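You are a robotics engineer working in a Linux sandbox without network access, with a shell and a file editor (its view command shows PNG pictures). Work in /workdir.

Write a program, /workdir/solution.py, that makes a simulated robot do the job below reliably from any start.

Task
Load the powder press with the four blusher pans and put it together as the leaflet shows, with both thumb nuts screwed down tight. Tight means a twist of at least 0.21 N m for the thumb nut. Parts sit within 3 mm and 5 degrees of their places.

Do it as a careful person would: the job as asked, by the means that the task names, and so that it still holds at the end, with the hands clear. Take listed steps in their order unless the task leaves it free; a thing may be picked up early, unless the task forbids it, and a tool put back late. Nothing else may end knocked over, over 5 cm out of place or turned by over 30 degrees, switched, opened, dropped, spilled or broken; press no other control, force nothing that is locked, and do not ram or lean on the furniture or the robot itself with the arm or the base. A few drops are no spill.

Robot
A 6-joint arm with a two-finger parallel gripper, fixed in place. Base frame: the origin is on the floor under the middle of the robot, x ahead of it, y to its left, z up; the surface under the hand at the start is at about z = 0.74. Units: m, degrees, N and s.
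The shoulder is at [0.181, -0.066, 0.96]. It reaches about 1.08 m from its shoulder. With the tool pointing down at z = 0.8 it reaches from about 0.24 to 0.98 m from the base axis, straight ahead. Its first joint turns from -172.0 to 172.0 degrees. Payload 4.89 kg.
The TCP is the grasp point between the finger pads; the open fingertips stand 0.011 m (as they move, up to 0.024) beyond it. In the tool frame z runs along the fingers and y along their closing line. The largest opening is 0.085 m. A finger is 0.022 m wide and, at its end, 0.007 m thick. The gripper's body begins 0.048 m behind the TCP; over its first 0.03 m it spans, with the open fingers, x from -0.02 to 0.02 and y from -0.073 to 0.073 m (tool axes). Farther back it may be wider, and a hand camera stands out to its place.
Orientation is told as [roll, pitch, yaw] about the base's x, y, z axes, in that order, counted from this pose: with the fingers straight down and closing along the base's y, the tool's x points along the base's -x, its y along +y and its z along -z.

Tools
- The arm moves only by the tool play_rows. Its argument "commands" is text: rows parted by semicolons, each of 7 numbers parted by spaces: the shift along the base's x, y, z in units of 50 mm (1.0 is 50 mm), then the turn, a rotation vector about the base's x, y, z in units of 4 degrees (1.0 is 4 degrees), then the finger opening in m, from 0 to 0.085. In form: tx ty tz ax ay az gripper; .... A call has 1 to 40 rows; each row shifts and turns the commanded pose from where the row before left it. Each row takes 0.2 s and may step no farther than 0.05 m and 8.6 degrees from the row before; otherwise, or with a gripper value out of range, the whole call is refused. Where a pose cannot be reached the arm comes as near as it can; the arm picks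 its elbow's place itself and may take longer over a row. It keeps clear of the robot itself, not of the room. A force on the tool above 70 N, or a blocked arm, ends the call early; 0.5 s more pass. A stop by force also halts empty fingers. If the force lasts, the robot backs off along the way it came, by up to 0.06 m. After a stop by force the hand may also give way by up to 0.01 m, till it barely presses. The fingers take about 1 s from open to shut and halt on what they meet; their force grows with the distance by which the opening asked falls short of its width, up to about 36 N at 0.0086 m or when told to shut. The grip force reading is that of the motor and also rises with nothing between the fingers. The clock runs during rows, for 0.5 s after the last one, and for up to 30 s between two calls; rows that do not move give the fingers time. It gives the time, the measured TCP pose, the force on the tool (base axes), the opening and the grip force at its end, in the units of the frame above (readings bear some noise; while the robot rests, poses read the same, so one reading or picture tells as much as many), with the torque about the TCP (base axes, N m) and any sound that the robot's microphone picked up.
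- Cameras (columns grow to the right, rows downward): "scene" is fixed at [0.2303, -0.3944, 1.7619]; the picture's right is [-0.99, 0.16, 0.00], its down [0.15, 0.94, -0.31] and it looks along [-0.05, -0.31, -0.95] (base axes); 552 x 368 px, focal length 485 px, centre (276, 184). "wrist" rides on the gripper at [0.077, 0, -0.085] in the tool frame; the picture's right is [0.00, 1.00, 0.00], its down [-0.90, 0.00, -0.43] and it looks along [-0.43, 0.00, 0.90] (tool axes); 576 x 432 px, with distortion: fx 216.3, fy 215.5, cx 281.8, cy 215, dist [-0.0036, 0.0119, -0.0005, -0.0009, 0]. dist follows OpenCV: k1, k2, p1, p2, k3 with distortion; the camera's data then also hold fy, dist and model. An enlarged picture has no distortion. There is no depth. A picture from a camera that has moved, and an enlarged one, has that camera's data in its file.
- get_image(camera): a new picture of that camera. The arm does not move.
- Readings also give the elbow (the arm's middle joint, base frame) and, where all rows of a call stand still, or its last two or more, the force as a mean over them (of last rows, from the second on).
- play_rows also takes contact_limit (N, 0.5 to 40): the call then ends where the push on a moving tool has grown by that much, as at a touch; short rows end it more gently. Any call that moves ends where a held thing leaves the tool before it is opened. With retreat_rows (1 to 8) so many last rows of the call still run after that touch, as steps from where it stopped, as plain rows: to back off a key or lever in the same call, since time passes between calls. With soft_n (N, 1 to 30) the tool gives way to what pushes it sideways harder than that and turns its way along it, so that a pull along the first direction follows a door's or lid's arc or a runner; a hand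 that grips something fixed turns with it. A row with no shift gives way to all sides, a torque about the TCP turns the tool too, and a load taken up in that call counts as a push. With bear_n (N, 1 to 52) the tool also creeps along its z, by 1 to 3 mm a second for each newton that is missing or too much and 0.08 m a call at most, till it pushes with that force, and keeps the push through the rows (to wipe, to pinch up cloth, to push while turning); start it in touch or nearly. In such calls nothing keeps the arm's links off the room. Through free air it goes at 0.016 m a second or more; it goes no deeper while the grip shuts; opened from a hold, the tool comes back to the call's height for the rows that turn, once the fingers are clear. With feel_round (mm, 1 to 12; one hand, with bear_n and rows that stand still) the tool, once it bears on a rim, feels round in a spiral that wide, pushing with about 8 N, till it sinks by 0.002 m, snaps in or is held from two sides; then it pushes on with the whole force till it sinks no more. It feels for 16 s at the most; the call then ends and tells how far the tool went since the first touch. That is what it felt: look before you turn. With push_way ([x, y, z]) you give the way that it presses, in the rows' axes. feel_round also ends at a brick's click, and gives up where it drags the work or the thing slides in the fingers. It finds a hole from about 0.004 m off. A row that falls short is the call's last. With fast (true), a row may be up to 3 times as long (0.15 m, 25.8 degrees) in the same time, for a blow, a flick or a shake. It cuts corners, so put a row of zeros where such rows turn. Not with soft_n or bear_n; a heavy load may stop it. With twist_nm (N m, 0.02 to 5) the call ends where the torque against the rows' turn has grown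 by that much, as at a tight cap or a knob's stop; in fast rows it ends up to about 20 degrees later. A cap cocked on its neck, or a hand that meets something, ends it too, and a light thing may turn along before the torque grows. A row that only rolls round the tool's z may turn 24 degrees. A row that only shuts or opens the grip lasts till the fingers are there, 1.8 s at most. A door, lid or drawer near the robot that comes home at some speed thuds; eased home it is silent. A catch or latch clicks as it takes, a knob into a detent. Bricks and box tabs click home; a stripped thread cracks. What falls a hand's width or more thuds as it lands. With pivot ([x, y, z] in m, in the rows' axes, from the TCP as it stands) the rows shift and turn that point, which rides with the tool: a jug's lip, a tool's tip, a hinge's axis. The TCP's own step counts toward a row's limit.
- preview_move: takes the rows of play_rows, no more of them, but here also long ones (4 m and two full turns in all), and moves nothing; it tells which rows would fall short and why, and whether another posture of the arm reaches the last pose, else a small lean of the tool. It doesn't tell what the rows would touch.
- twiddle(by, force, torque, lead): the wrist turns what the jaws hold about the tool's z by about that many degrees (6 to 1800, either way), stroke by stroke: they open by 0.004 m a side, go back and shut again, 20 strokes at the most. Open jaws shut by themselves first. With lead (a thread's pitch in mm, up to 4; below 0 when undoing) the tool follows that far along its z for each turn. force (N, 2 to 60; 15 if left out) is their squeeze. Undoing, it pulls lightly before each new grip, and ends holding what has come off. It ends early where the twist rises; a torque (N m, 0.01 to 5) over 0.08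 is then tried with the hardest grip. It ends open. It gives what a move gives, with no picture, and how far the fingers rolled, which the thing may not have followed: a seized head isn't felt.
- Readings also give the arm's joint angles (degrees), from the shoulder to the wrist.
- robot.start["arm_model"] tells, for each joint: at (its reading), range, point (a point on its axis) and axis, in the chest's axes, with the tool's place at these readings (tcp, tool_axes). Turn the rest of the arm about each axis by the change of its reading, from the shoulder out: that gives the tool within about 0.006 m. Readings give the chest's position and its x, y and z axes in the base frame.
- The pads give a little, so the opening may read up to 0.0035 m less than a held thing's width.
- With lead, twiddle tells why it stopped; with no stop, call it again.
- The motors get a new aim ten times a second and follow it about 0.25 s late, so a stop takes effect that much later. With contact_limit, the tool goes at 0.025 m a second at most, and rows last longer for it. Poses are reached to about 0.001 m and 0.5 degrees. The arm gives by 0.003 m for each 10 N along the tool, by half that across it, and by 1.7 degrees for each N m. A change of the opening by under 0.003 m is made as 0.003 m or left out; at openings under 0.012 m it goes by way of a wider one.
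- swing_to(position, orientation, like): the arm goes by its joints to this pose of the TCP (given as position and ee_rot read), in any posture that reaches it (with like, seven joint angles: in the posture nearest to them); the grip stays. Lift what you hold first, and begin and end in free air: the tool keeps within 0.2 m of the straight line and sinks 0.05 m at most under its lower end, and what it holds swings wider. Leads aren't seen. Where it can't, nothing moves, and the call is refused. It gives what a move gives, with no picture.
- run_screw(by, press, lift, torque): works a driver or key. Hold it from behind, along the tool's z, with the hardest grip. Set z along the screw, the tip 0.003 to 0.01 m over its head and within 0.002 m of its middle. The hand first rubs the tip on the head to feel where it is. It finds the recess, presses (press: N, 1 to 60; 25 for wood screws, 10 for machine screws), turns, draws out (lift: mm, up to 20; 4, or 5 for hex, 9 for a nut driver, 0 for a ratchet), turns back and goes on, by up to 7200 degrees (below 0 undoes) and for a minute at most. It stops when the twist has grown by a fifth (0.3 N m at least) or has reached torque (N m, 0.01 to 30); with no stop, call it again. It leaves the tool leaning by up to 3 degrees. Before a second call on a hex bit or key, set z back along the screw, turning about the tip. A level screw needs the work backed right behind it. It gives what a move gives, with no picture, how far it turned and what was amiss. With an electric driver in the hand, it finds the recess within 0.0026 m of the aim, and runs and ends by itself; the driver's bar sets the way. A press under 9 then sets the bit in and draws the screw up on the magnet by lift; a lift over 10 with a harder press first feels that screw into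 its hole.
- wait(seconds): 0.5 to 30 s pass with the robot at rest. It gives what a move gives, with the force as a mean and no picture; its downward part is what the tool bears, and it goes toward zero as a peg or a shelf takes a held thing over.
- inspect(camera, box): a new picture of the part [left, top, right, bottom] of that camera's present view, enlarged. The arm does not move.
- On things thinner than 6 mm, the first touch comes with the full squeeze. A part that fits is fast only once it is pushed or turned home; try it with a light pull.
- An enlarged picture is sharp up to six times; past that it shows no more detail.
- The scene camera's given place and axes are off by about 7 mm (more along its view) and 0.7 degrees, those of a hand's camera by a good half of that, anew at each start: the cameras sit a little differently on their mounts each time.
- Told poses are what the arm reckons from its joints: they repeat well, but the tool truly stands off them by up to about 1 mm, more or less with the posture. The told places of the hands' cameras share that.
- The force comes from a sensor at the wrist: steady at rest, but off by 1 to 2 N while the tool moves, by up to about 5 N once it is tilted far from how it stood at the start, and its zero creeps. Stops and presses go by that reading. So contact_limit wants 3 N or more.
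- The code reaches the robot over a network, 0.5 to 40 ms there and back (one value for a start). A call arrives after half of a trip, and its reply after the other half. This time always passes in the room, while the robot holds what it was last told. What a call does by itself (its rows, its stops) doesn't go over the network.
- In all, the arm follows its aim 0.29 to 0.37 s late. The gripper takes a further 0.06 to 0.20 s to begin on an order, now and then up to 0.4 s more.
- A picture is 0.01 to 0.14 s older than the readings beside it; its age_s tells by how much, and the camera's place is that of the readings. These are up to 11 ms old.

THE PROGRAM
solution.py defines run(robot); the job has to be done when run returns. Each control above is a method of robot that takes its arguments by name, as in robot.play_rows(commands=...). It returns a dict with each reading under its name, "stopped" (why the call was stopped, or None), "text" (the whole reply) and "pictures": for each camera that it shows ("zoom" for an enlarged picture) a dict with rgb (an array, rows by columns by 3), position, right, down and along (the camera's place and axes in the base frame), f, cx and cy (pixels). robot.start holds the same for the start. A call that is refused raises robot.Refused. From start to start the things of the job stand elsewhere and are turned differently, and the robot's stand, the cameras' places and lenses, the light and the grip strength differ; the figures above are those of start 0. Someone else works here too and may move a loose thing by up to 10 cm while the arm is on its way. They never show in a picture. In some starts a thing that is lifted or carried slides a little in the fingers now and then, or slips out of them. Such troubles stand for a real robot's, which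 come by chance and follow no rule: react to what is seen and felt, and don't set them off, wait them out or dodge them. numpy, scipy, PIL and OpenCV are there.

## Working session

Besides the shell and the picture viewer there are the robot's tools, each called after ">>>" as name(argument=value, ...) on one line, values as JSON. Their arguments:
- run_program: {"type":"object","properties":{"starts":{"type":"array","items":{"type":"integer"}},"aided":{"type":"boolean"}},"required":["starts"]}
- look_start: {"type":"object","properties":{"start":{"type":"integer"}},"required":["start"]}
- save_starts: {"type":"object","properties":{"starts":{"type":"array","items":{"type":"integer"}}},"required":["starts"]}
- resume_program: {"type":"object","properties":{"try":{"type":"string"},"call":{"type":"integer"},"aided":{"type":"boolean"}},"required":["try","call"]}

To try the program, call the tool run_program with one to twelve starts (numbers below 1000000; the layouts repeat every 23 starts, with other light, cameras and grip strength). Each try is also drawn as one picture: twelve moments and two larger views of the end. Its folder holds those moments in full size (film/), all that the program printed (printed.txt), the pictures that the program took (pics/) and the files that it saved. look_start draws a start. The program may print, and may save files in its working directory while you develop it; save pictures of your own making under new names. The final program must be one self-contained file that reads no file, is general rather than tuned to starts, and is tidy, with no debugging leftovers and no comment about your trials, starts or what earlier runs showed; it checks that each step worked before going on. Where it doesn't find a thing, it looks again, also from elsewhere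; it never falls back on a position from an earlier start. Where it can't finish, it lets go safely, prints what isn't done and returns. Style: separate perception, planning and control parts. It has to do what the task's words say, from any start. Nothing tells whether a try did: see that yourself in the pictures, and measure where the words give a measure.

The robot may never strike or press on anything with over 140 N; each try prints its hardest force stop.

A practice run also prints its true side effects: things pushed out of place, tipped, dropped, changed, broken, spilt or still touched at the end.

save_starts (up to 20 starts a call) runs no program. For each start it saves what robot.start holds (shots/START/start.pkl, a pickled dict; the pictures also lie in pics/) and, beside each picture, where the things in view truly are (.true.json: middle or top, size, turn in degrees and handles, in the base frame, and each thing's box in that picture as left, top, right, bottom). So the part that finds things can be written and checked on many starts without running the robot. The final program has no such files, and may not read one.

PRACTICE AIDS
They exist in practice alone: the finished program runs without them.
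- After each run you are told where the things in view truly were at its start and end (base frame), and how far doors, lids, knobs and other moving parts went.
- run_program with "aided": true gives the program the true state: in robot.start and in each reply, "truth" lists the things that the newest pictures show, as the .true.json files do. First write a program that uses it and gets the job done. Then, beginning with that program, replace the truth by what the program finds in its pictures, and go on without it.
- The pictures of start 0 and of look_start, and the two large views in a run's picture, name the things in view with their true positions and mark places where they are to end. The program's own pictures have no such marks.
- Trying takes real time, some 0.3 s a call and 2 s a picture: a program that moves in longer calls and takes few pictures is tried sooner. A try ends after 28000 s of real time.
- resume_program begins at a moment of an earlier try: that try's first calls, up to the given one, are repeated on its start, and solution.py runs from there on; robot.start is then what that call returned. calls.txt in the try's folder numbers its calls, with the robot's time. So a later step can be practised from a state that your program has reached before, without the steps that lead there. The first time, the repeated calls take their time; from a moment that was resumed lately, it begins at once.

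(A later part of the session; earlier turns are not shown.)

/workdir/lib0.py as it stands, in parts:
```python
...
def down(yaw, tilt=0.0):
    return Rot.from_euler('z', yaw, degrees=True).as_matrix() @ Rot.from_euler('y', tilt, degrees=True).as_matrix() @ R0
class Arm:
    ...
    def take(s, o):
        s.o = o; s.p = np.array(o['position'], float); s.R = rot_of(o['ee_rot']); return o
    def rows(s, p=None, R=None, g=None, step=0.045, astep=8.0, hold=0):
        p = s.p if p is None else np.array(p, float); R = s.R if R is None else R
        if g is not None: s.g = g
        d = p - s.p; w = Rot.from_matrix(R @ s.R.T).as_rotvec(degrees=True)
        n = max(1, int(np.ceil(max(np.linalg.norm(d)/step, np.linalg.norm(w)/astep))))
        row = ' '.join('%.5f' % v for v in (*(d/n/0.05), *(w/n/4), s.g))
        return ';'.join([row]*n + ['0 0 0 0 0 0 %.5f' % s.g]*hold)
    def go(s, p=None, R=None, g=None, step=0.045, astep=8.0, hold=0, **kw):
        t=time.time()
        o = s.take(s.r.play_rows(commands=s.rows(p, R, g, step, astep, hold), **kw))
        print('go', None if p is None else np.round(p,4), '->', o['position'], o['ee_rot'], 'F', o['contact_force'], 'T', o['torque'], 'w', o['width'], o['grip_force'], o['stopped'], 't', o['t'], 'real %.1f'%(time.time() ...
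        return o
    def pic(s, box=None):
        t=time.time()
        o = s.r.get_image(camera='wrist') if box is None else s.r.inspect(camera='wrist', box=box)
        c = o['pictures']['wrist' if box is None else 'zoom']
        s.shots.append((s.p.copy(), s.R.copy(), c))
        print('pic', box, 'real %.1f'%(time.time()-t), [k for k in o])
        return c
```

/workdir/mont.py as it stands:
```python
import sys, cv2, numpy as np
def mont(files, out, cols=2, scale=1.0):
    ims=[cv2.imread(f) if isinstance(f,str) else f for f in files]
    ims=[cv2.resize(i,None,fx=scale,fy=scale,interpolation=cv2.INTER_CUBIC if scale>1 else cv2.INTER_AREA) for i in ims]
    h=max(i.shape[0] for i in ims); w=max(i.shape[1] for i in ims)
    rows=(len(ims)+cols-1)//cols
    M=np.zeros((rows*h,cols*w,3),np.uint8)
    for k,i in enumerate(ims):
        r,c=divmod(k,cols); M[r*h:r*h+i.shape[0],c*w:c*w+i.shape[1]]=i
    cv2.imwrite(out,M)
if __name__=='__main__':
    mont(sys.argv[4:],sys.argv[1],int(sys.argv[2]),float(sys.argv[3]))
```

```bash
cd /workdir; d=$(ls -d runs/* | tail -1); ls $d $d/pics; cat $d/printed.txt; cat $d/calls.txt | cut -c1-200 | head
```

```text
runs/003_start0:
calls.txt
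film
film.png
pics
printed.txt
shots.pkl
solution.py

runs/003_start0/pics:
000_scene.json
000_scene.png
000_wrist.json
000_wrist.png
002_wrist.json
002_wrist.png
004_wrist.json
004_wrist.png
007_wrist.json
007_wrist.png
008_zoom.json
008_zoom.png
010_wrist.json
010_wrist.png
011_zoom.json
011_zoom.png
012_zoom.json
012_zoom.png
015_wrist.json
015_wrist.png
016_zoom.json
016_zoom.png
018_wrist.json
018_wrist.png
019_zoom.json
019_zoom.png
024_wrist.json
024_wrist.png
025_zoom.json
025_zoom.png
028_wrist.json
028_wrist.png
029_zoom.json
029_zoom.png
031_wrist.json
031_wrist.png
032_zoom.json
032_zoom.png
go [ 0.18 -0.66  1.  ] -> [-0.1889, -0.7489, 1.0668] [0.0, 0.0, 0.0] F [0.1, -0.1, 0.1] T [0.01, 0.02, 0.01] w 0.0851 0.0 None t 1.4 real 0.8 []
t: 1.4
position: [-0.1889, -0.7489, 1.0668]
ee_rot: [0.0, 0.0, 0.0]
contact_force: [0.1, -0.1, 0.1]
torque: [0.01, 0.02, 0.01]
width: 0.0851
grip_force: 0.0
joint angles: [-118.2, 42.5, 0.0, 42.2, 84.8, 90.0, -118.2]
elbow: [-0.0691, -0.2569, 1.273]
out of reach, approached as far as the arm can: row 1 (row 1: the arm would meet the robot's body; short by 0.037 m and 0.0 degrees)
joints allow a turn about the tool's z of: [290.0, -50.0]
chest position: [-0.0001, 0.0001, 0.9599]
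chest axes: [[1.0, 0.0, 0.0], [0.0, 1.0, 0.0], [0.0, 0.0, 1.0]]
pic None real 0.5 ['stopped', 'text', 'taken', 'truth', 'pictures']
go [ 0.18  -0.707  0.9  ] -> [-0.1889, -0.7489, 1.0668] [0.0, 0.0, 0.0] F [0.0, -0.2, -0.1] T [0.02, 0.01, 0.01] w 0.0851 0.0 None t 2.2 real 0.5 []
pic None real 0.5 ['stopped', 'text', 'taken', 'truth', 'pictures']
go [ 0.18  -0.707  0.9  ] -> [-0.1889, -0.7489, 1.0669] [0.0, 0.0, 0.0] F [0.0, 0.2, 0.2] T [-0.03, 0.01, 0.01] w 0.0851 0.2 None t 3.0 real 0.5 []
go [ 0.18  -0.707  0.9  ] -> [-0.1889, -0.7489, 1.0669] [0.0, 0.0, 0.0] F [-0.1, 0.3, 0.1] T [-0.05, -0.01, 0.0] w 0.0851 0.2 None t 3.9 real 0.5 []
pic None real 0.5 ['stopped', 'text', 'taken', 'truth', 'pictures']
pic [90, 80, 480, 370] real 0.5 ['stopped', 'text', '1.48 times; it has an f, cx and cy of its own', 'truth', 'pictures']
go [ 0.264 -0.707  0.86 ] -> [-0.1889, -0.7489, 1.0668] [0.0, 0.0, 0.0] F [-0.2, -0.1, 0.2] T [-0.01, -0.02, 0.0] w 0.0851 0.1 None t 4.7 real 0.5 []
pic None real 0.5 ['stopped', 'text', 'taken', 'truth', 'pictures']
pic [216, 200, 360, 308] real 0.4 ['stopped', 'text', '4.00 times; it has an f, cx and cy of its own', 'truth', 'pictures']
pic [216, 130, 360, 238] real 0.4 ['stopped', 'text', '4.00 times; it has an f, cx and cy of its own', 'truth', 'pictures']
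go [ 0.35  -0.732  0.8  ] -> [-0.1879, -0.7492, 1.0658] [0.0, 0.0, 0.0] F [-0.3, 0.2, 0.0] T [-0.03, -0.04, 0.0] w 0.0851 0.1 None t 5.5 real 0.6 []
pic None real 0.6 ['stopped', 'text', 'taken', 'truth', 'pictures']
pic [196, 170, 380, 308] real 0.4 ['stopped', 'text', '3.13 times; it has an f, cx and cy of its own', 'truth', 'pictures']
go [ 0.405 -0.807  0.81 ] -> [0.4046, -0.8071, 0.8094] [-0.2, 0.2, -90.1] F [-0.3, 0.5, 0.3] T [-0.08, -0.03, 0.01] w 0.0851 0.1 None t 9.5 real 1.8 []
pic None real 0.7 ['stopped', 'text', 'taken', 'truth', 'pictures']
pic [90, 80, 480, 370] real 0.5 ['stopped', 'text', '1.48 times; it has an f, cx and cy of its own', 'truth', 'pictures']
go [ 0.405 -0.707  0.9  ] -> [0.4054, -0.7075, 0.9005] [0.1, -0.3, -90.0] F [-0.2, 0.1, 0.0] T [-0.01, -0.04, 0.0] w 0.0851 0.1 None t 11.4 real 0.9 []
go [ 0.  -0.7  0.9] -> [0.0002, -0.6993, 0.899] [0.1, 0.2, -90.1] F [0.4, -0.2, 0.1] T [0.03, 0.06, 0.01] w 0.0851 0.1 None t 14.4 real 1.6 []
go [ 0.    -0.732  0.81 ] -> [-0.0001, -0.7321, 0.8104] [0.0, -0.1, -90.1] F [0.0, 0.1, 0.0] T [-0.01, 0.01, 0.01] w 0.0851 0.1 None t 16.0 real 0.8 []
pic None real 0.7 ['stopped', 'text', 'taken', 'truth', 'pictures']
pic [196, 170, 380, 308] real 0.6 ['stopped', 'text', '3.13 times; it has an f, cx and cy of its own', 'truth', 'pictures']
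go [ 0.   -0.68  0.81] -> [-0.0001, -0.6806, 0.81] [0.0, -0.1, -90.1] F [0.1, -0.1, -0.1] T [0.02, 0.0, 0.01] w 0.0851 0.1 None t 17.4 real 0.7 []
pic None real 0.8 ['stopped', 'text', 'taken', 'truth', 'pictures']
pic [196, 170, 380, 308] real 0.5 ['stopped', 'text', '3.13 times; it has an f, cx and cy of its own', 'truth', 'pictures']
go [ 0.    -0.807  0.81 ] -> [-0.0, -0.806, 0.8101] [0.0, -0.1, -90.1] F [-0.1, 0.1, -0.1] T [-0.01, 0.0, 0.01] w 0.0851 0.1 None t 19.0 real 0.8 []
pic None real 0.7 ['stopped', 'text', 'taken', 'truth', 'pictures']
pic [196, 170, 380, 308] real 0.5 ['stopped', 'text', '3.13 times; it has an f, cx and cy of its own', 'truth', 'pictures']
go [ 0.   -0.7   0.95] -> [-0.0001, -0.7005, 0.9502] [0.1, 0.0, -89.6] F [0.1, -0.2, 0.0] T [0.02, 0.0, 0.01] w 0.0851 0.0 None t 20.8 real 0.8 []
1 1.4 s play_rows
2 1.4 s get_image
3 2.2 s play_rows
4 2.2 s get_image
5 3.0 s play_rows
6 3.9 s play_rows
7 3.9 s get_image
8 3.9 s inspect
9 4.7 s play_rows
10 4.7 s get_image
```

View /workdir/runs/003_start0/film.png

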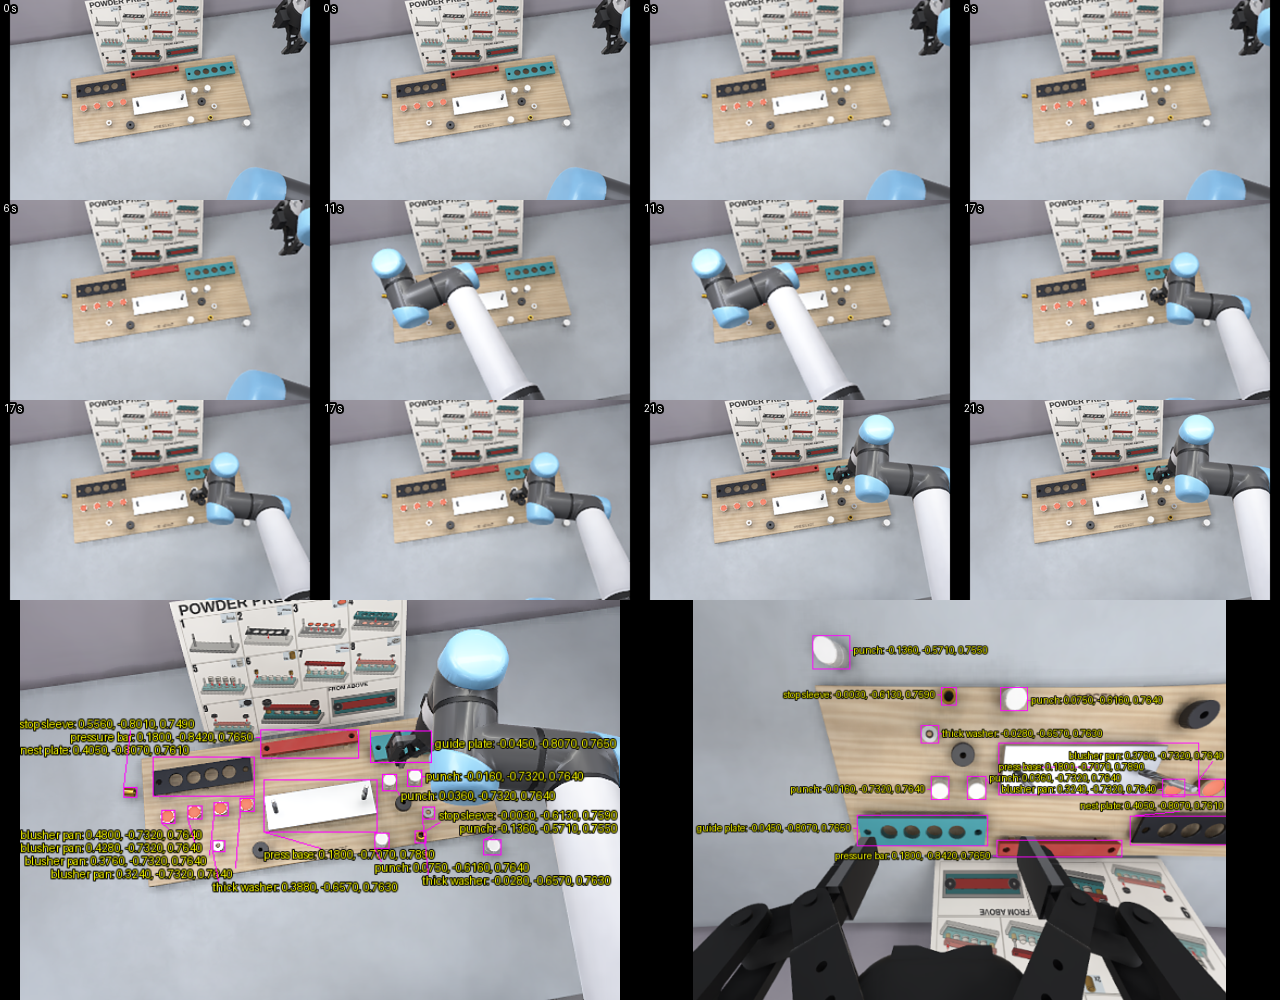

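```bash
cd /workdir; d=runs/003_start0/pics; python3 mont.py tmp/a.png 3 1.0 $d/018_wrist.png $d/019_zoom.png $d/024_wrist.png $d/025_zoom.png $d/028_wrist.png $d/029_zoom.png $d/031_wrist.png $d/032_zoom.png; python3 -c "
import pickle
d=pickle.load(open('shots/0/start.pkl','rb')); print(d['arm_model'])
d=pickle.load(open('shots/3/start.pkl','rb')); print(d['arm_model'])"
```

```text
{'at': [-118.53, 43.36, 0.0, 40.63, 84.01, 89.99, -118.54], 'range': [[-170.0, 170.0], [-95.0, 112.0], [0.0, 0.0], [2.0, 164.0], [-66.0, 273.0], [-170.0, 170.0], [-175.0, 175.0]], 'point': [[0.06, 0.0, 0.0], [0.1812, -0.0659, 0.0], [0.1812, -0.0659, 0.0], [-0.0732, -0.2597, 0.309], [-0.2594, -0.6022, 0.35], [-0.1478, -0.6629, 0.35], [-0.1956, -0.7508, 0.2501]], 'axis': [[0.0, 0.0, 1.0], [0.8786, -0.4776, 0.0], [0.0, 0.0, 0.0], [0.8786, -0.4776, 0.0], [-0.8786, 0.4776, 0.0], [0.4776, 0.8786, -0.0003], [-0.0001, -0.0003, -1.0]], 'slides': [False, False, False, False, False, False, False], 'tcp': [-0.1956, -0.7508, 0.108], 'tool_axes': [[-1.0, -0.0003, 0.0001], [-0.0003, 1.0, -0.0003], [-0.0001, -0.0003, -1.0]]}
{'at': [87.87, -8.14, 0.0, 105.16, 97.01, 90.05, 87.85], 'range': [[-170.0, 170.0], [-95.0, 112.0], [0.0, 0.0], [2.0, 164.0], [-66.0, 273.0], [-170.0, 170.0], [-175.0, 175.0]], 'point': [[0.06, 0.0, 0.0], [-0.0779, 0.0051, 0.0], [-0.0779, 0.0051, 0.0], [0.0508, -0.0599, 0.4207], [0.0652, 0.3289, 0.3728], [-0.0617, 0.3336, 0.3728], [-0.0579, 0.4335, 0.2728]], 'axis': [[0.0, 0.0, 1.0], [-0.9993, 0.0371, 0.0], [0.0, 0.0, 0.0], [-0.9993, 0.0371, 0.0], [0.9993, -0.0371, 0.0], [-0.0371, -0.9993, 0.0002], [0.0009, -0.0002, -1.0]], 'slides': [False, False, False, False, False, False, False], 'tcp': [-0.0578, 0.4335, 0.1307], 'tool_axes': [[-1.0, -0.0005, -0.0009], [-0.0005, 1.0, -0.0002], [0.0009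, -0.0002, -1.0]]}
```

View /workdir/tmp/a.png

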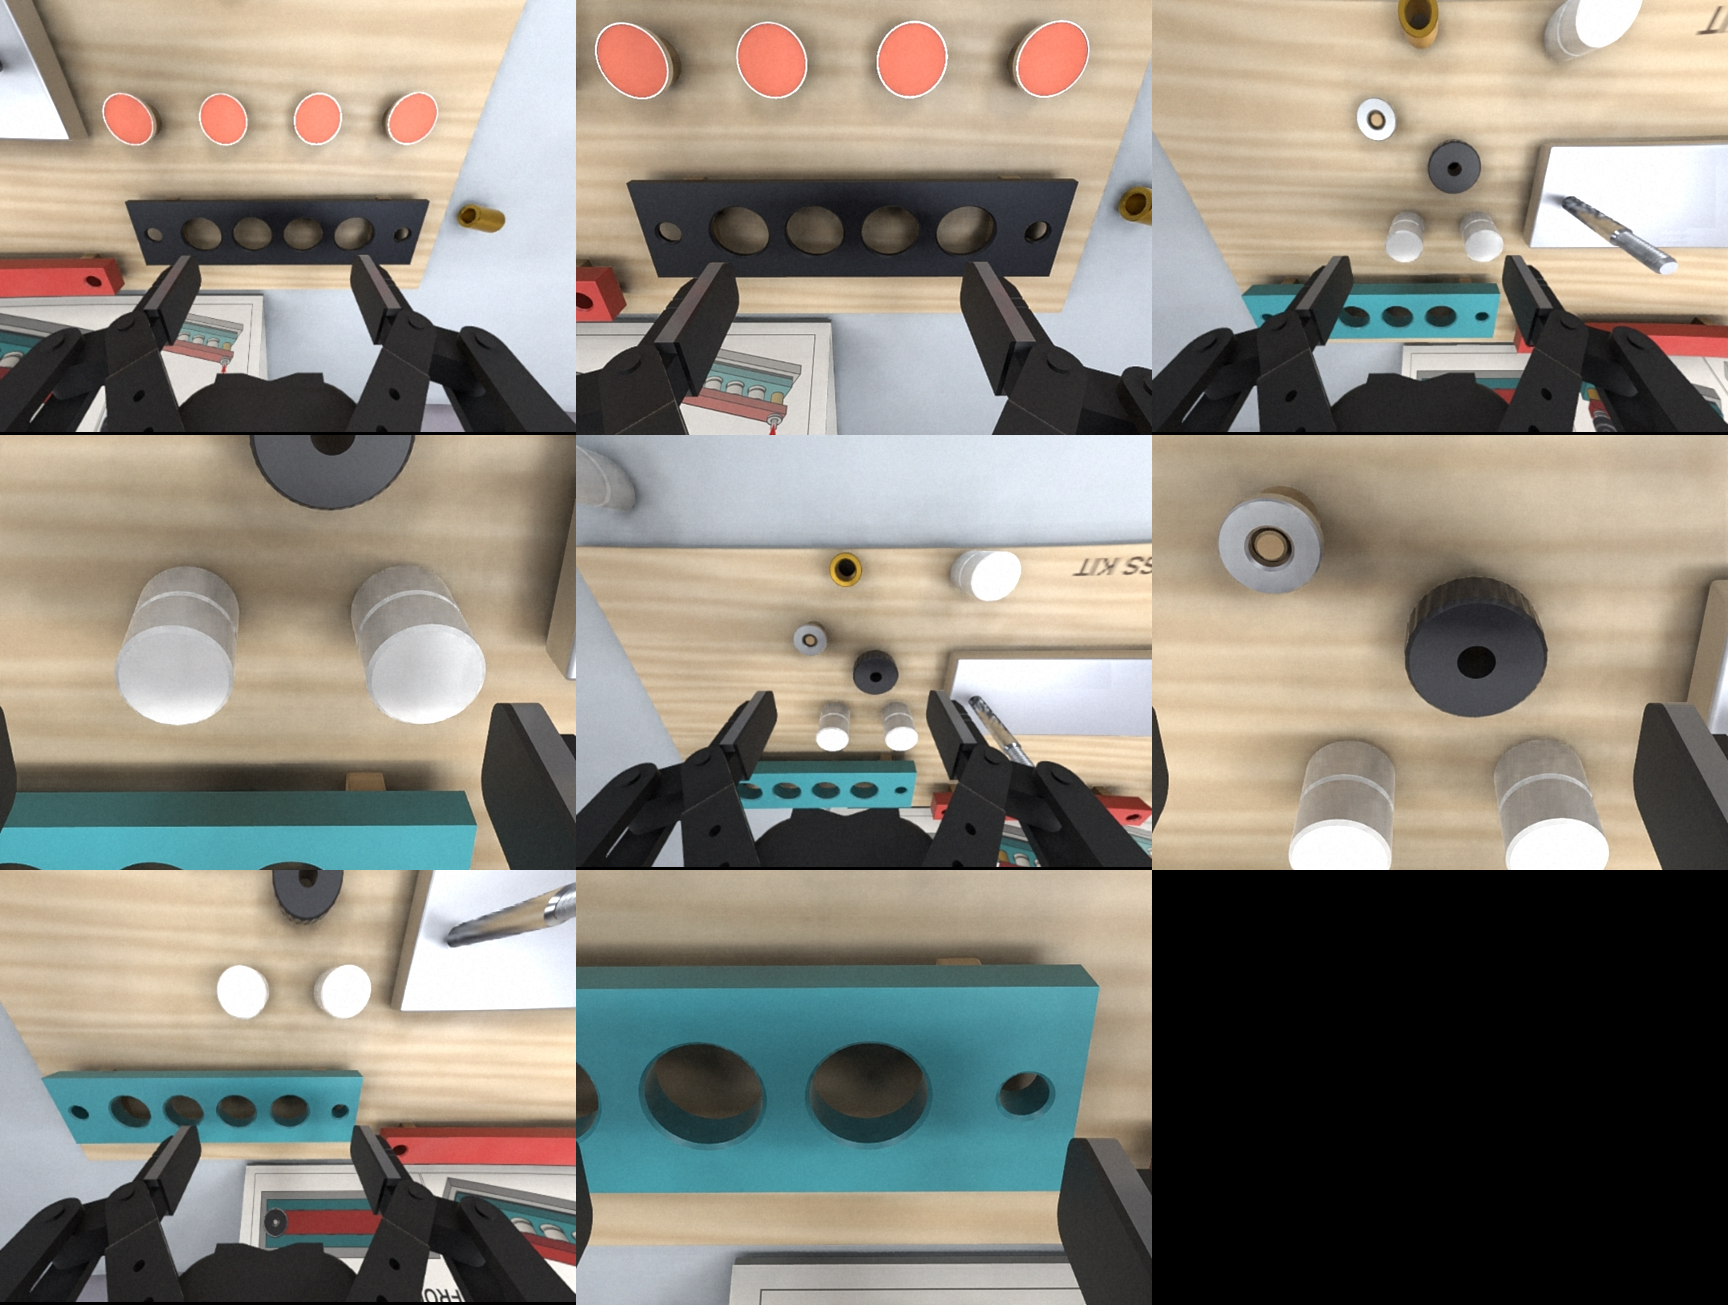

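```bash
cd /workdir; cat > exp.py <<'EOF'
def run(robot):
    a = Arm(robot)
    def pv(p,R):
        o = robot.preview_move(commands=a.rows(p,R))
        print(np.round(p,3), {k:v for k,v in o.items() if k not in('truth','pictures','text')} if first[0] else '', o['text'].replace('\n',' | ')); first[0]=False
    first=[True]
    p0=a.p.copy()
    for d in ([.04,0,0],[-.04,0,0],[0,.04,0],[0,-.04,0],[0,0,.04],[0,0,-.04],[0,0,-.15],[.3,0,0],[0,.2,0]):
        pv(p0+d, a.R)
    a.go([0.1,-0.80,0.95], down(-90)); print(a.o['text'])
    for y in (-0.75,-0.7,-0.6,-0.5,-0.4):
        pv([0.1,y,0.9], down(-90))
    for yaw in (0,-170,60,90):
        pv([0.18,-0.7,0.9], down(yaw))
    a.go([0.18,-0.707,0.90], down(-90),hold=2); print(a.o['text']); a.pic(); a.pic([90,80,480,370])
    a.go([0.264,-0.707,0.86], down(-90),hold=2); a.pic(); a.pic([216,200,360,308]); a.pic([216,130,360,238])
    a.go([0.264,-0.65,0.85], down(-90),hold=2); a.pic(); a.pic([216,200,360,308]); a.pic([216,250,360,358])
    a.go([0.35,-0.732,0.86], down(-90),hold=2)
    a.go([0.376,-0.732,0.80], down(-90),hold=2); a.pic(); a.pic([216,200,360,308])
    a.go([0.376,-0.66,0.79], down(-90),hold=2); a.pic(); a.pic([216,200,360,308]); a.pic([216,270,360,378])
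    a.go([0.376,-0.66,0.9], down(-90),hold=2)
    pickle.dump(a.shots, open('shots.pkl','wb'))
EOF
cat lib0.py exp.py > solution.py
```

```text
(no output)
```

>>> run_program(starts=[0])

```text
start 0: the program ran to its end; ended at 14 s after 39 calls; force stops 0; side effects: none; picture: runs/004_start0/film.png
truly, at the start (base frame, m): press base middle [0.18, -0.707, 0.789], turned 180.0 degrees; nest plate middle [0.405, -0.807, 0.761], turned 180.0 degrees; guide plate middle [-0.045, -0.807, 0.765], turned 180.0 degrees; pressure bar middle [0.18, -0.842, 0.765], turned 180.0 degrees; blusher pan middle [0.48, -0.732, 0.764], turned 180.0 degrees; punch middle [0.075, -0.616, 0.764], turned 135.0 degrees; blusher pan middle [0.428, -0.732, 0.764], turned 180.0 degrees; punch middle [-0.136, -0.571, 0.755], turned -16.0 degrees; blusher pan middle [0.376, -0.732, 0.764], turned 180.0 degrees; punch middle [-0.016, -0.732, 0.764], turned 180.0 degrees; blusher pan middle [0.324, -0.732, 0.764], turned 180.0 degrees; punch middle [0.036, -0.732, 0.764], turned 180.0 degrees; stop sleeve middle [0.556, -0.801, 0.749], turned 76.0 degrees; thick washer middle [0.388, -0.657, 0.763], turned 180.0 degrees; stop sleeve middle [-0.003, -0.613, 0.759], turned 36.0 degrees; thick washer middle [-0.028, -0.657, 0.763], turned 180.0 degrees
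truly, at the end (base frame, m): press base middle [0.18, -0.707, 0.789], turned 180.0 degrees; nest plate middle [0.405, -0.807, 0.761], turned 180.0 degrees; guide plate middle [-0.045, -0.807, 0.765], turned 180.0 degrees; pressure bar middle [0.18, -0.842, 0.765], turned 180.0 degrees; blusher pan middle [0.48, -0.732, 0.764], turned 180.0 degrees; punch middle [0.075, -0.616, 0.764], turned 135.0 degrees; blusher pan middle [0.428, -0.732, 0.764], turned 180.0 degrees; punch middle [-0.136, -0.571, 0.755], turned -16.0 degrees; blusher pan middle [0.376, -0.732, 0.764], turned 180.0 degrees; punch middle [-0.016, -0.732, 0.764], turned 180.0 degrees; blusher pan middle [0.324, -0.732, 0.764], turned 180.0 degrees; punch middle [0.036, -0.732, 0.764], turned 180.0 degrees; stop sleeve middle [0.556, -0.801, 0.749], turned 76.0 degrees; thick washer middle [0.388, -0.657, 0.763], turned 180.0 degrees; stop sleeve middle [-0.003, -0.613, 0.759], turned 36.0 degrees; thick washer middle [-0.028, -0.657, 0.763], turned 180.0 degrees
.6]
contact_force: [0.1, -0.4, 0.0]
mean force: [0.34, 0.15, -0.31]
torque: [0.06, 0.01, 0.01]
width: 0.0851
grip_force: 0.0
joint angles: [-91.2, 35.7, 0.0, 78.8, 114.3, 89.8, -1.6]
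elbow: [0.0618, -0.2478, 1.305]
joints allow a turn about the tool's z of: [170.0, -170.0]
chest position: [-0.0001, 0.0001, 0.9599]
chest axes: [[1.0, 0.0001, 0.0], [-0.0001, 1.0, 0.0], [0.0, 0.0, 1.0]]
pic None real 0.6 ['stopped', 'text', 'taken', 'pictures']
pic [90, 80, 480, 370] real 0.6 ['stopped', 'text', '1.48 times; it has an f, cx and cy of its own', 'pictures']
go [ 0.264 -0.707  0.86 ] -> [0.2636, -0.7073, 0.8606] [0.2, -0.2, -90.1] F [-0.4, -0.2, 0.3] T [0.02, -0.06, 0.01] w 0.0851 0.1 None t 6.3 real 0.6 []
pic None real 0.5 ['stopped', 'text', 'taken', 'pictures']
pic [216, 200, 360, 308] real 0.3 ['stopped', 'text', '4.00 times; it has an f, cx and cy of its own', 'pictures']
pic [216, 130, 360, 238] real 0.3 ['stopped', 'text', '4.00 times; it has an f, cx and cy of its own', 'pictures']
go [ 0.264 -0.65   0.85 ] -> [0.2641, -0.6497, 0.8496] [-0.2, 0.0, -90.1] F [0.1, -0.4, 0.0] T [0.07, 0.02, 0.01] w 0.0851 0.1 None t 7.7 real 0.5 []
pic None real 0.6 ['stopped', 'text', 'taken', 'pictures']
pic [216, 200, 360, 308] real 0.4 ['stopped', 'text', '4.00 times; it has an f, cx and cy of its own', 'pictures']
pic [216, 250, 360, 358] real 0.4 ['stopped', 'text', '4.00 times; it has an f, cx and cy of its own', 'pictures']
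go [ 0.35  -0.732  0.86 ] -> [0.3504, -0.7318, 0.8603] [0.2, 0.0, -90.1] F [-0.3, 0.0, 0.3] T [-0.01, -0.02, 0.0] w 0.0851 0.1 None t 9.3 real 0.7 []
go [ 0.376 -0.732  0.8  ] -> [0.3751, -0.7326, 0.7997] [0.2, 0.0, -90.1] F [0.3, 0.1, 0.1] T [-0.02, 0.04, 0.0] w 0.0851 0.1 None t 10.7 real 0.6 []
pic None real 0.6 ['stopped', 'text', 'taken', 'pictures']
pic [216, 200, 360, 308] real 0.4 ['stopped', 'text', '4.00 times; it has an f, cx and cy of its own', 'pictures']
go [ 0.376 -0.66   0.79 ] -> [0.3761, -0.6597, 0.7899] [-0.2, 0.0, -89.6] F [0.1, 0.0, 0.2] T [0.0, 0.01, 0.0] w 0.0851 0.1 None t 12.1 real 0.6 []
pic None real 0.6 ['stopped', 'text', 'taken', 'pictures']
pic [216, 200, 360, 308] real 0.4 ['stopped', 'text', '4.00 times; it has an f, cx and cy of its own', 'pictures']
pic [216, 270, 360, 378] real 0.4 ['stopped', 'text', '4.00 times; it has an f, cx and cy of its own', 'pictures']
go [ 0.376 -0.66   0.9  ] -> [0.3761, -0.6601, 0.9003] [0.0, 0.2, -90.1] F [-0.1, -0.1, 0.0] T [0.01, -0.02, 0.0] w 0.0851 0.1 None t 13.8 real 0.6 []
```

```bash
cd /workdir; d=$(ls -d runs/* | tail -1); ls $d/pics | grep png | tr '\n' ' '; grep -v '^pic' $d/printed.txt | head -60
```

```text
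000_scene.png 000_wrist.png 021_wrist.png 022_zoom.png 025_wrist.png 026_zoom.png 027_zoom.png 029_wrist.png 030_zoom.png 031_zoom.png 034_wrist.png 035_zoom.png 038_wrist.png 039_zoom.png 040_zoom.png [-0.156 -0.751  1.068] {'stopped': None, 'every row is in reach': ''} every row is in reach
[-0.236 -0.751  1.068]  every row is in reach
[-0.196 -0.711  1.068]  would fall short: row 1 (row 1: the arm would meet the robot's body; short by 0.039 m and 0.0 degrees; no clear posture reaches the last pose from here; it does with the tool turned by [11.0, 11.0, 0.0] degrees about the base axes)
[-0.196 -0.791  1.068]  every row is in reach
[-0.196 -0.751  1.108]  every row is in reach
[-0.196 -0.751  1.028]  would fall short: row 1 (row 1: the arm would meet the robot's body; short by 0.004 m and 0.0 degrees; another posture of the arm reaches the last pose)
[-0.196 -0.751  0.918]  would fall short: row 1, 2, 3, 4 (row 1: the arm would meet the robot's body; short by 0.004 m and 0.0 degrees; another posture of the arm reaches the last pose)
[ 0.104 -0.751  1.068]  every row is in reach
[-0.196 -0.551  1.068]  would fall short: row 1, 2, 3, 4, 5 (row 1: the arm would meet the robot's body; short by 0.039 m and 0.0 degrees; no clear posture reaches the last pose from here; it does with the tool turned by [-21.0, -21.0, 0.0] degrees about the base axes)
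go [ 0.1  -0.8   0.95] -> [0.0997, -0.8003, 0.9501] [-0.4, -0.1, -90.2] F [-0.3, 0.4, 0.1] T [-0.07, -0.06, 0.01] w 0.0851 0.0 None t 3.0 real 1.1 []
t: 3.0
position: [0.0997, -0.8003, 0.9501]
ee_rot: [-0.4, -0.1, -90.2]
contact_force: [-0.3, 0.4, 0.1]
torque: [-0.07, -0.06, 0.01]
width: 0.0851
grip_force: 0.0
joint angles: [-96.7, 45.5, 0.0, 54.2, 99.9, 90.4, -6.5]
elbow: [0.0319, -0.3019, 1.2581]
joints allow a turn about the tool's z of: [180.0, -160.0]
chest position: [-0.0001, 0.0001, 0.9599]
chest axes: [[1.0, 0.0001, 0.0], [-0.0001, 1.0, 0.0], [0.0, 0.0, 1.0]]
[ 0.1  -0.75  0.9 ]  every row is in reach
[ 0.1 -0.7  0.9]  every row is in reach
[ 0.1 -0.6  0.9]  every row is in reach
[ 0.1 -0.5  0.9]  every row is in reach
[ 0.1 -0.4  0.9]  every row is in reach
[ 0.18 -0.7   0.9 ]  every row is in reach
[ 0.18 -0.7   0.9 ]  every row is in reach
[ 0.18 -0.7   0.9 ]  every row is in reach
[ 0.18 -0.7   0.9 ]  would fall short: row 23 (row 23: joint 6 at its end (1 is at the shoulder); short by 0.003 m and 3.0 degrees; another posture of the arm reaches the last pose)
go [ 0.18  -0.707  0.9  ] -> [0.1802, -0.7065, 0.9003] [0.2, 0.2, -89.6] F [0.1, -0.4, 0.0] T [0.06, 0.01, 0.01] w 0.0851 0.0 None t 4.7 real 0.6 []
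t: 4.7
position: [0.1802, -0.7065, 0.9003]
ee_rot: [0.2, 0.2, -89.6]
contact_force: [0.1, -0.4, 0.0]
mean force: [0.34, 0.15, -0.31]
torque: [0.06, 0.01, 0.01]
width: 0.0851
grip_force: 0.0
joint angles: [-91.2, 35.7, 0.0, 78.8, 114.3, 89.8, -1.6]
elbow: [0.0618, -0.2478, 1.305]
joints allow a turn about the tool's z of: [170.0, -170.0]
chest position: [-0.0001, 0.0001, 0.9599]
chest axes: [[1.0, 0.0001, 0.0], [-0.0001, 1.0, 0.0], [0.0, 0.0, 1.0]]
go [ 0.264 -0.707  0.86 ] -> [0.2636, -0.7073, 0.8606] [0.2, -0.2, -90.1] F [-0.4, -0.2, 0.3] T [0.02, -0.06, 0.01] w 0.0851 0.1 None t 6.3 real 0.6 []
go [ 0.264 -0.65   0.85 ] -> [0.2641, -0.6497, 0.8496] [-0.2, 0.0, -90.1] F [0.1, -0.4, 0.0] T [0.07, 0.02, 0.01] w 0.0851 0.1 None t 7.7 real 0.5 []
go [ 0.35  -0.732  0.86 ] -> [0.3504, -0.7318, 0.8603] [0.2, 0.0, -90.1] F [-0.3, 0.0, 0.3] T [-0.01, -0.02, 0.0] w 0.0851 0.1 None t 9.3 real 0.7 []
go [ 0.376 -0.732  0.8  ] -> [0.3751, -0.7326, 0.7997] [0.2, 0.0, -90.1] F [0.3, 0.1, 0.1] T [-0.02, 0.04, 0.0] w 0.0851 0.1 None t 10.7 real 0.6 []
go [ 0.376 -0.66   0.79 ] -> [0.3761, -0.6597, 0.7899] [-0.2, 0.0, -89.6] F [0.1, 0.0, 0.2] T [0.0, 0.01, 0.0] w 0.0851 0.1 None t 12.1 real 0.6 []
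go [ 0.376 -0.66   0.9  ] -> [0.3761, -0.6601, 0.9003] [0.0, 0.2, -90.1] F [-0.1, -0.1, 0.0] T [0.01, -0.02, 0.0] w 0.0851 0.1 None t 13.8 real 0.6 []
```

```bash
cd /workdir; d=runs/004_start0/pics; python3 mont.py tmp/a.png 3 1.0 $d/021_wrist.png $d/022_zoom.png $d/025_wrist.png $d/026_zoom.png $d/027_zoom.png $d/029_wrist.png $d/030_zoom.png $d/031_zoom.png $d/035_zoom.png $d/038_wrist.png $d/039_zoom.png $d/040_zoom.png
```

```text
(no output)
```

View /workdir/tmp/a.png

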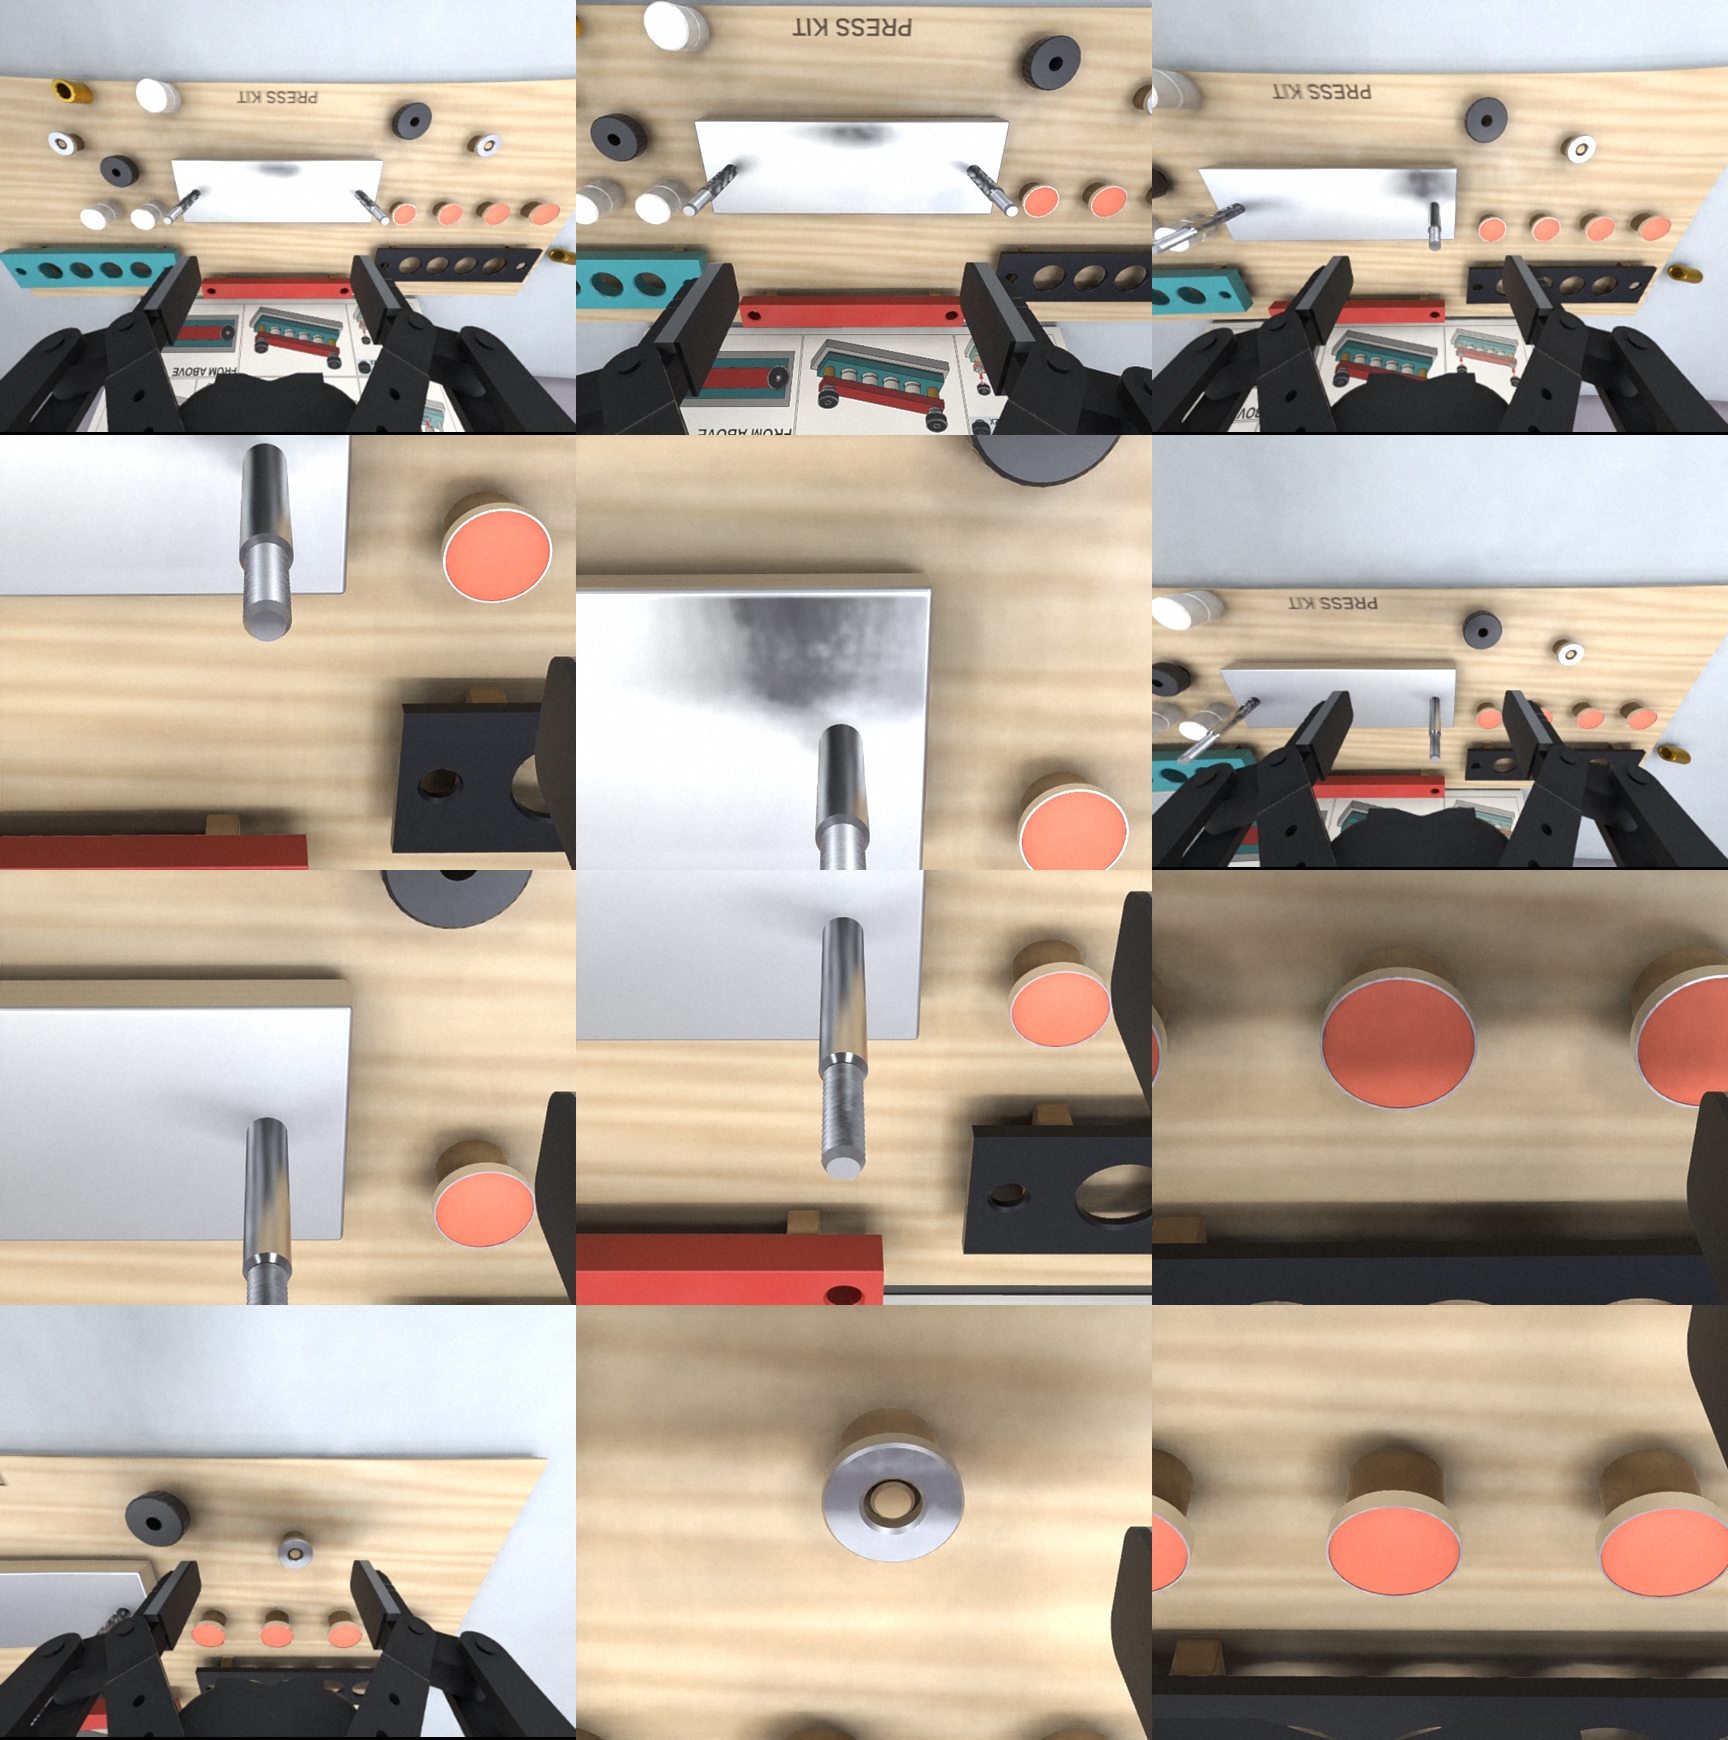

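```bash
cd /workdir; cat > exp.py <<'EOF'
def run(robot):
    a = Arm(robot)
    def raw(c, **kw):
        o=a.take(robot.play_rows(commands=c, **kw)); print(c[:50], o['position'], o['ee_rot'], o['joint angles'], o['t']); return o
    a.go([0.1,-0.80,0.95], down(-90))
    a.go([0.18,-0.7,0.9], down(-90))
    for i in range(3): raw('0 0 0 0 0 0 0.085')
    for i in range(8): raw('0.004 0 0 0 0 0 0.085')
    for i in range(8): raw('-0.004 0 0 0 0 0 0.085')
    for i in range(6): raw('0 0.004 0 0 0 0 0.085')
    for i in range(6): raw('0 -0.004 0 0 0 0 0.085')
    for i in range(6): raw('0 0 -0.01 0 0 0 0.085')
    for i in range(6): raw('0 0 0 0 0 0.04 0.085')
    for i in range(4): raw('0 0 0 0.03 0 0 0.085')
    def pv(p,R):
        d=np.array(p)-a.p; w=Rot.from_matrix(R@a.R.T).as_rotvec(degrees=True)
        o = robot.preview_move(commands=' '.join('%.4f'%v for v in (*(d/.05),*(w/4),0.085)))
        return o['text']
    for z in (0.78,0.9,1.05):
      for yaw in (-90,0,-179):
        print('z',z,'yaw',yaw)
        for y in (-0.9,-0.8,-0.7,-0.6,-0.5):
            s=''
            for x in (-0.4,-0.3,-0.2,-0.1,0,0.2,0.5,0.7):
                t=pv([x,y,z],down(yaw))
                s+=' '+('.' if 'every' in t else 'B' if 'body' in t else 'J' if 'joint' in t else 'R')
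            print(y,s)
EOF
cat lib0.py exp.py > solution.py
```

```text
(no output)
```

>>> run_program(starts=[0], aided=true)

```text
start 0: the program ran to its end; ended at 43 s after 409 calls; force stops 0; side effects: none; picture: runs/005_start0/film.png
truly, at the start (base frame, m): press base middle [0.18, -0.707, 0.789], turned 180.0 degrees; nest plate middle [0.405, -0.807, 0.761], turned 180.0 degrees; guide plate middle [-0.045, -0.807, 0.765], turned 180.0 degrees; pressure bar middle [0.18, -0.842, 0.765], turned 180.0 degrees; blusher pan middle [0.48, -0.732, 0.764], turned 180.0 degrees; punch middle [0.075, -0.616, 0.764], turned 135.0 degrees; blusher pan middle [0.428, -0.732, 0.764], turned 180.0 degrees; punch middle [-0.136, -0.571, 0.755], turned -16.0 degrees; blusher pan middle [0.376, -0.732, 0.764], turned 180.0 degrees; punch middle [-0.016, -0.732, 0.764], turned 180.0 degrees; blusher pan middle [0.324, -0.732, 0.764], turned 180.0 degrees; punch middle [0.036, -0.732, 0.764], turned 180.0 degrees; stop sleeve middle [0.556, -0.801, 0.749], turned 76.0 degrees; thick washer middle [0.388, -0.657, 0.763], turned 180.0 degrees; stop sleeve middle [-0.003, -0.613, 0.759], turned 36.0 degrees; thick washer middle [-0.028, -0.657, 0.763], turned 180.0 degrees
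truly, at the end (base frame, m): press base middle [0.18, -0.707, 0.789], turned 180.0 degrees; nest plate middle [0.405, -0.807, 0.761], turned 180.0 degrees; guide plate middle [-0.045, -0.807, 0.765], turned 180.0 degrees; pressure bar middle [0.18, -0.842, 0.765], turned 180.0 degrees; blusher pan middle [0.48, -0.732, 0.764], turned 180.0 degrees; punch middle [0.075, -0.616, 0.764], turned 135.0 degrees; blusher pan middle [0.428, -0.732, 0.764], turned 180.0 degrees; blusher pan middle [0.376, -0.732, 0.764], turned 180.0 degrees; punch middle [-0.016, -0.732, 0.764], turned 180.0 degrees; blusher pan middle [0.324, -0.732, 0.764], turned 180.0 degrees; punch middle [0.036, -0.732, 0.764], turned 180.0 degrees; stop sleeve middle [0.556, -0.801, 0.749], turned 76.0 degrees; thick washer middle [0.388, -0.657, 0.763], turned 180.0 degrees; stop sleeve middle [-0.003, -0.613, 0.759], turned 36.0 degrees; thick washer middle [-0.028, -0.657, 0.763], turned 180.0 degrees; thumb nut middle [0.308, -0.635, 0.758], turned 106.0 degrees
0 -0.01 0 0 0 0.085 [0.1797, -0.6998, 0.8977] [-0.1, -0.2, -90.2] [-91.1, 34.9, 0.0, 80.8, 115.8, 90.1, -0.9] 33.3
0 0 -0.01 0 0 0 0.085 [0.1797, -0.6998, 0.8977] [-0.1, -0.2, -90.2] [-91.1, 34.9, 0.0, 80.8, 115.8, 90.1, -0.9] 34.1
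0 0 0 0 0 0.04 0.085 [0.1797, -0.6998, 0.8976] [-0.1, -0.2, -90.2] [-91.1, 34.9, 0.0, 80.8, 115.8, 90.1, -0.9] 34.9
0 0 0 0 0 0.04 0.085 [0.1797, -0.6999, 0.8977] [0.4, -0.3, -89.7] [-91.3, 34.8, 0.0, 80.9, 116.0, 89.6, -1.6] 35.7
0 0 0 0 0 0.04 0.085 [0.1796, -0.6998, 0.8977] [0.4, -0.3, -89.7] [-91.3, 34.8, 0.0, 80.9, 116.0, 89.6, -1.6] 36.5
0 0 0 0 0 0.04 0.085 [0.1796, -0.6998, 0.8977] [0.4, -0.3, -89.7] [-91.3, 34.8, 0.0, 80.9, 116.0, 89.6, -1.6] 37.3
0 0 0 0 0 0.04 0.085 [0.1796, -0.6998, 0.8977] [0.4, -0.3, -89.2] [-91.3, 34.8, 0.0, 80.9, 116.0, 89.6, -2.1] 38.1
0 0 0 0 0 0.04 0.085 [0.1796, -0.6998, 0.8977] [0.4, -0.3, -89.2] [-91.3, 34.8, 0.0, 80.9, 116.0, 89.6, -2.1] 38.9
0 0 0 0.03 0 0 0.085 [0.1796, -0.6998, 0.8977] [0.4, -0.3, -89.2] [-91.3, 34.8, 0.0, 80.9, 116.0, 89.6, -2.1] 39.7
0 0 0 0.03 0 0 0.085 [0.1796, -0.6998, 0.8977] [0.4, -0.3, -89.2] [-91.3, 34.8, 0.0, 80.9, 116.0, 89.6, -2.1] 40.5
0 0 0 0.03 0 0 0.085 [0.1796, -0.6998, 0.8977] [0.5, 0.2, -89.2] [-91.3, 35.0, 0.0, 80.4, 115.2, 89.6, -2.1] 41.3
0 0 0 0.03 0 0 0.085 [0.1796, -0.6999, 0.8977] [0.5, 0.2, -89.2] [-91.3, 35.0, 0.0, 80.4, 115.2, 89.6, -2.1] 42.1
z 0.78 yaw -90
-0.9  J J J . . . J J
-0.8  . . . . . . . J
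-0.7  . . . . . . . J
-0.6  B B B B . . . .
-0.5  B B B B B . . .
z 0.78 yaw 0
-0.9  J J J . . . J J
-0.8  . . . . . . . J
-0.7  B . . . . . . J
-0.6  B B B B . . . .
-0.5  B B B B B . . .
z 0.78 yaw -179
-0.9  J J J . . . J J
-0.8  . . . . . . . J
-0.7  . . . . . . . J
-0.6  B B B B . . . .
-0.5  B B B B B . . .
z 0.9 yaw -90
-0.9  J J J J . J J J
-0.8  J . . . . . J J
-0.7  B B B . . . . J
-0.6  B B B B . . . .
-0.5  B B B B . . . .
z 0.9 yaw 0
-0.9  J J J J . . J J
-0.8  J . . . . . J J
-0.7  B B B . . . . J
-0.6  B B B B . . . .
-0.5  B B B B . . . .
z 0.9 yaw -179
-0.9  J J J J . J J J
-0.8  J . . . . . J J
-0.7  B B B . . . . J
-0.6  B B B B . . . .
-0.5  B B B B . . . .
z 1.05 yaw -90
-0.9  J J J J J J J J
-0.8  J J . . . . J J
-0.7  B B B B . . . J
-0.6  B B B B . . . J
-0.5  B B B B . . . .
z 1.05 yaw 0
-0.9  J J J J J J J J
-0.8  J J . . . . J J
-0.7  B B B B . . . J
-0.6  B B B B . . . J
-0.5  B B B B . . . .
z 1.05 yaw -179
-0.9  J J J J J J J J
-0.8  J J . . . . J J
-0.7  B B B B . . . J
-0.6  B B B B . . . J
-0.5  B B B B . . . .
```

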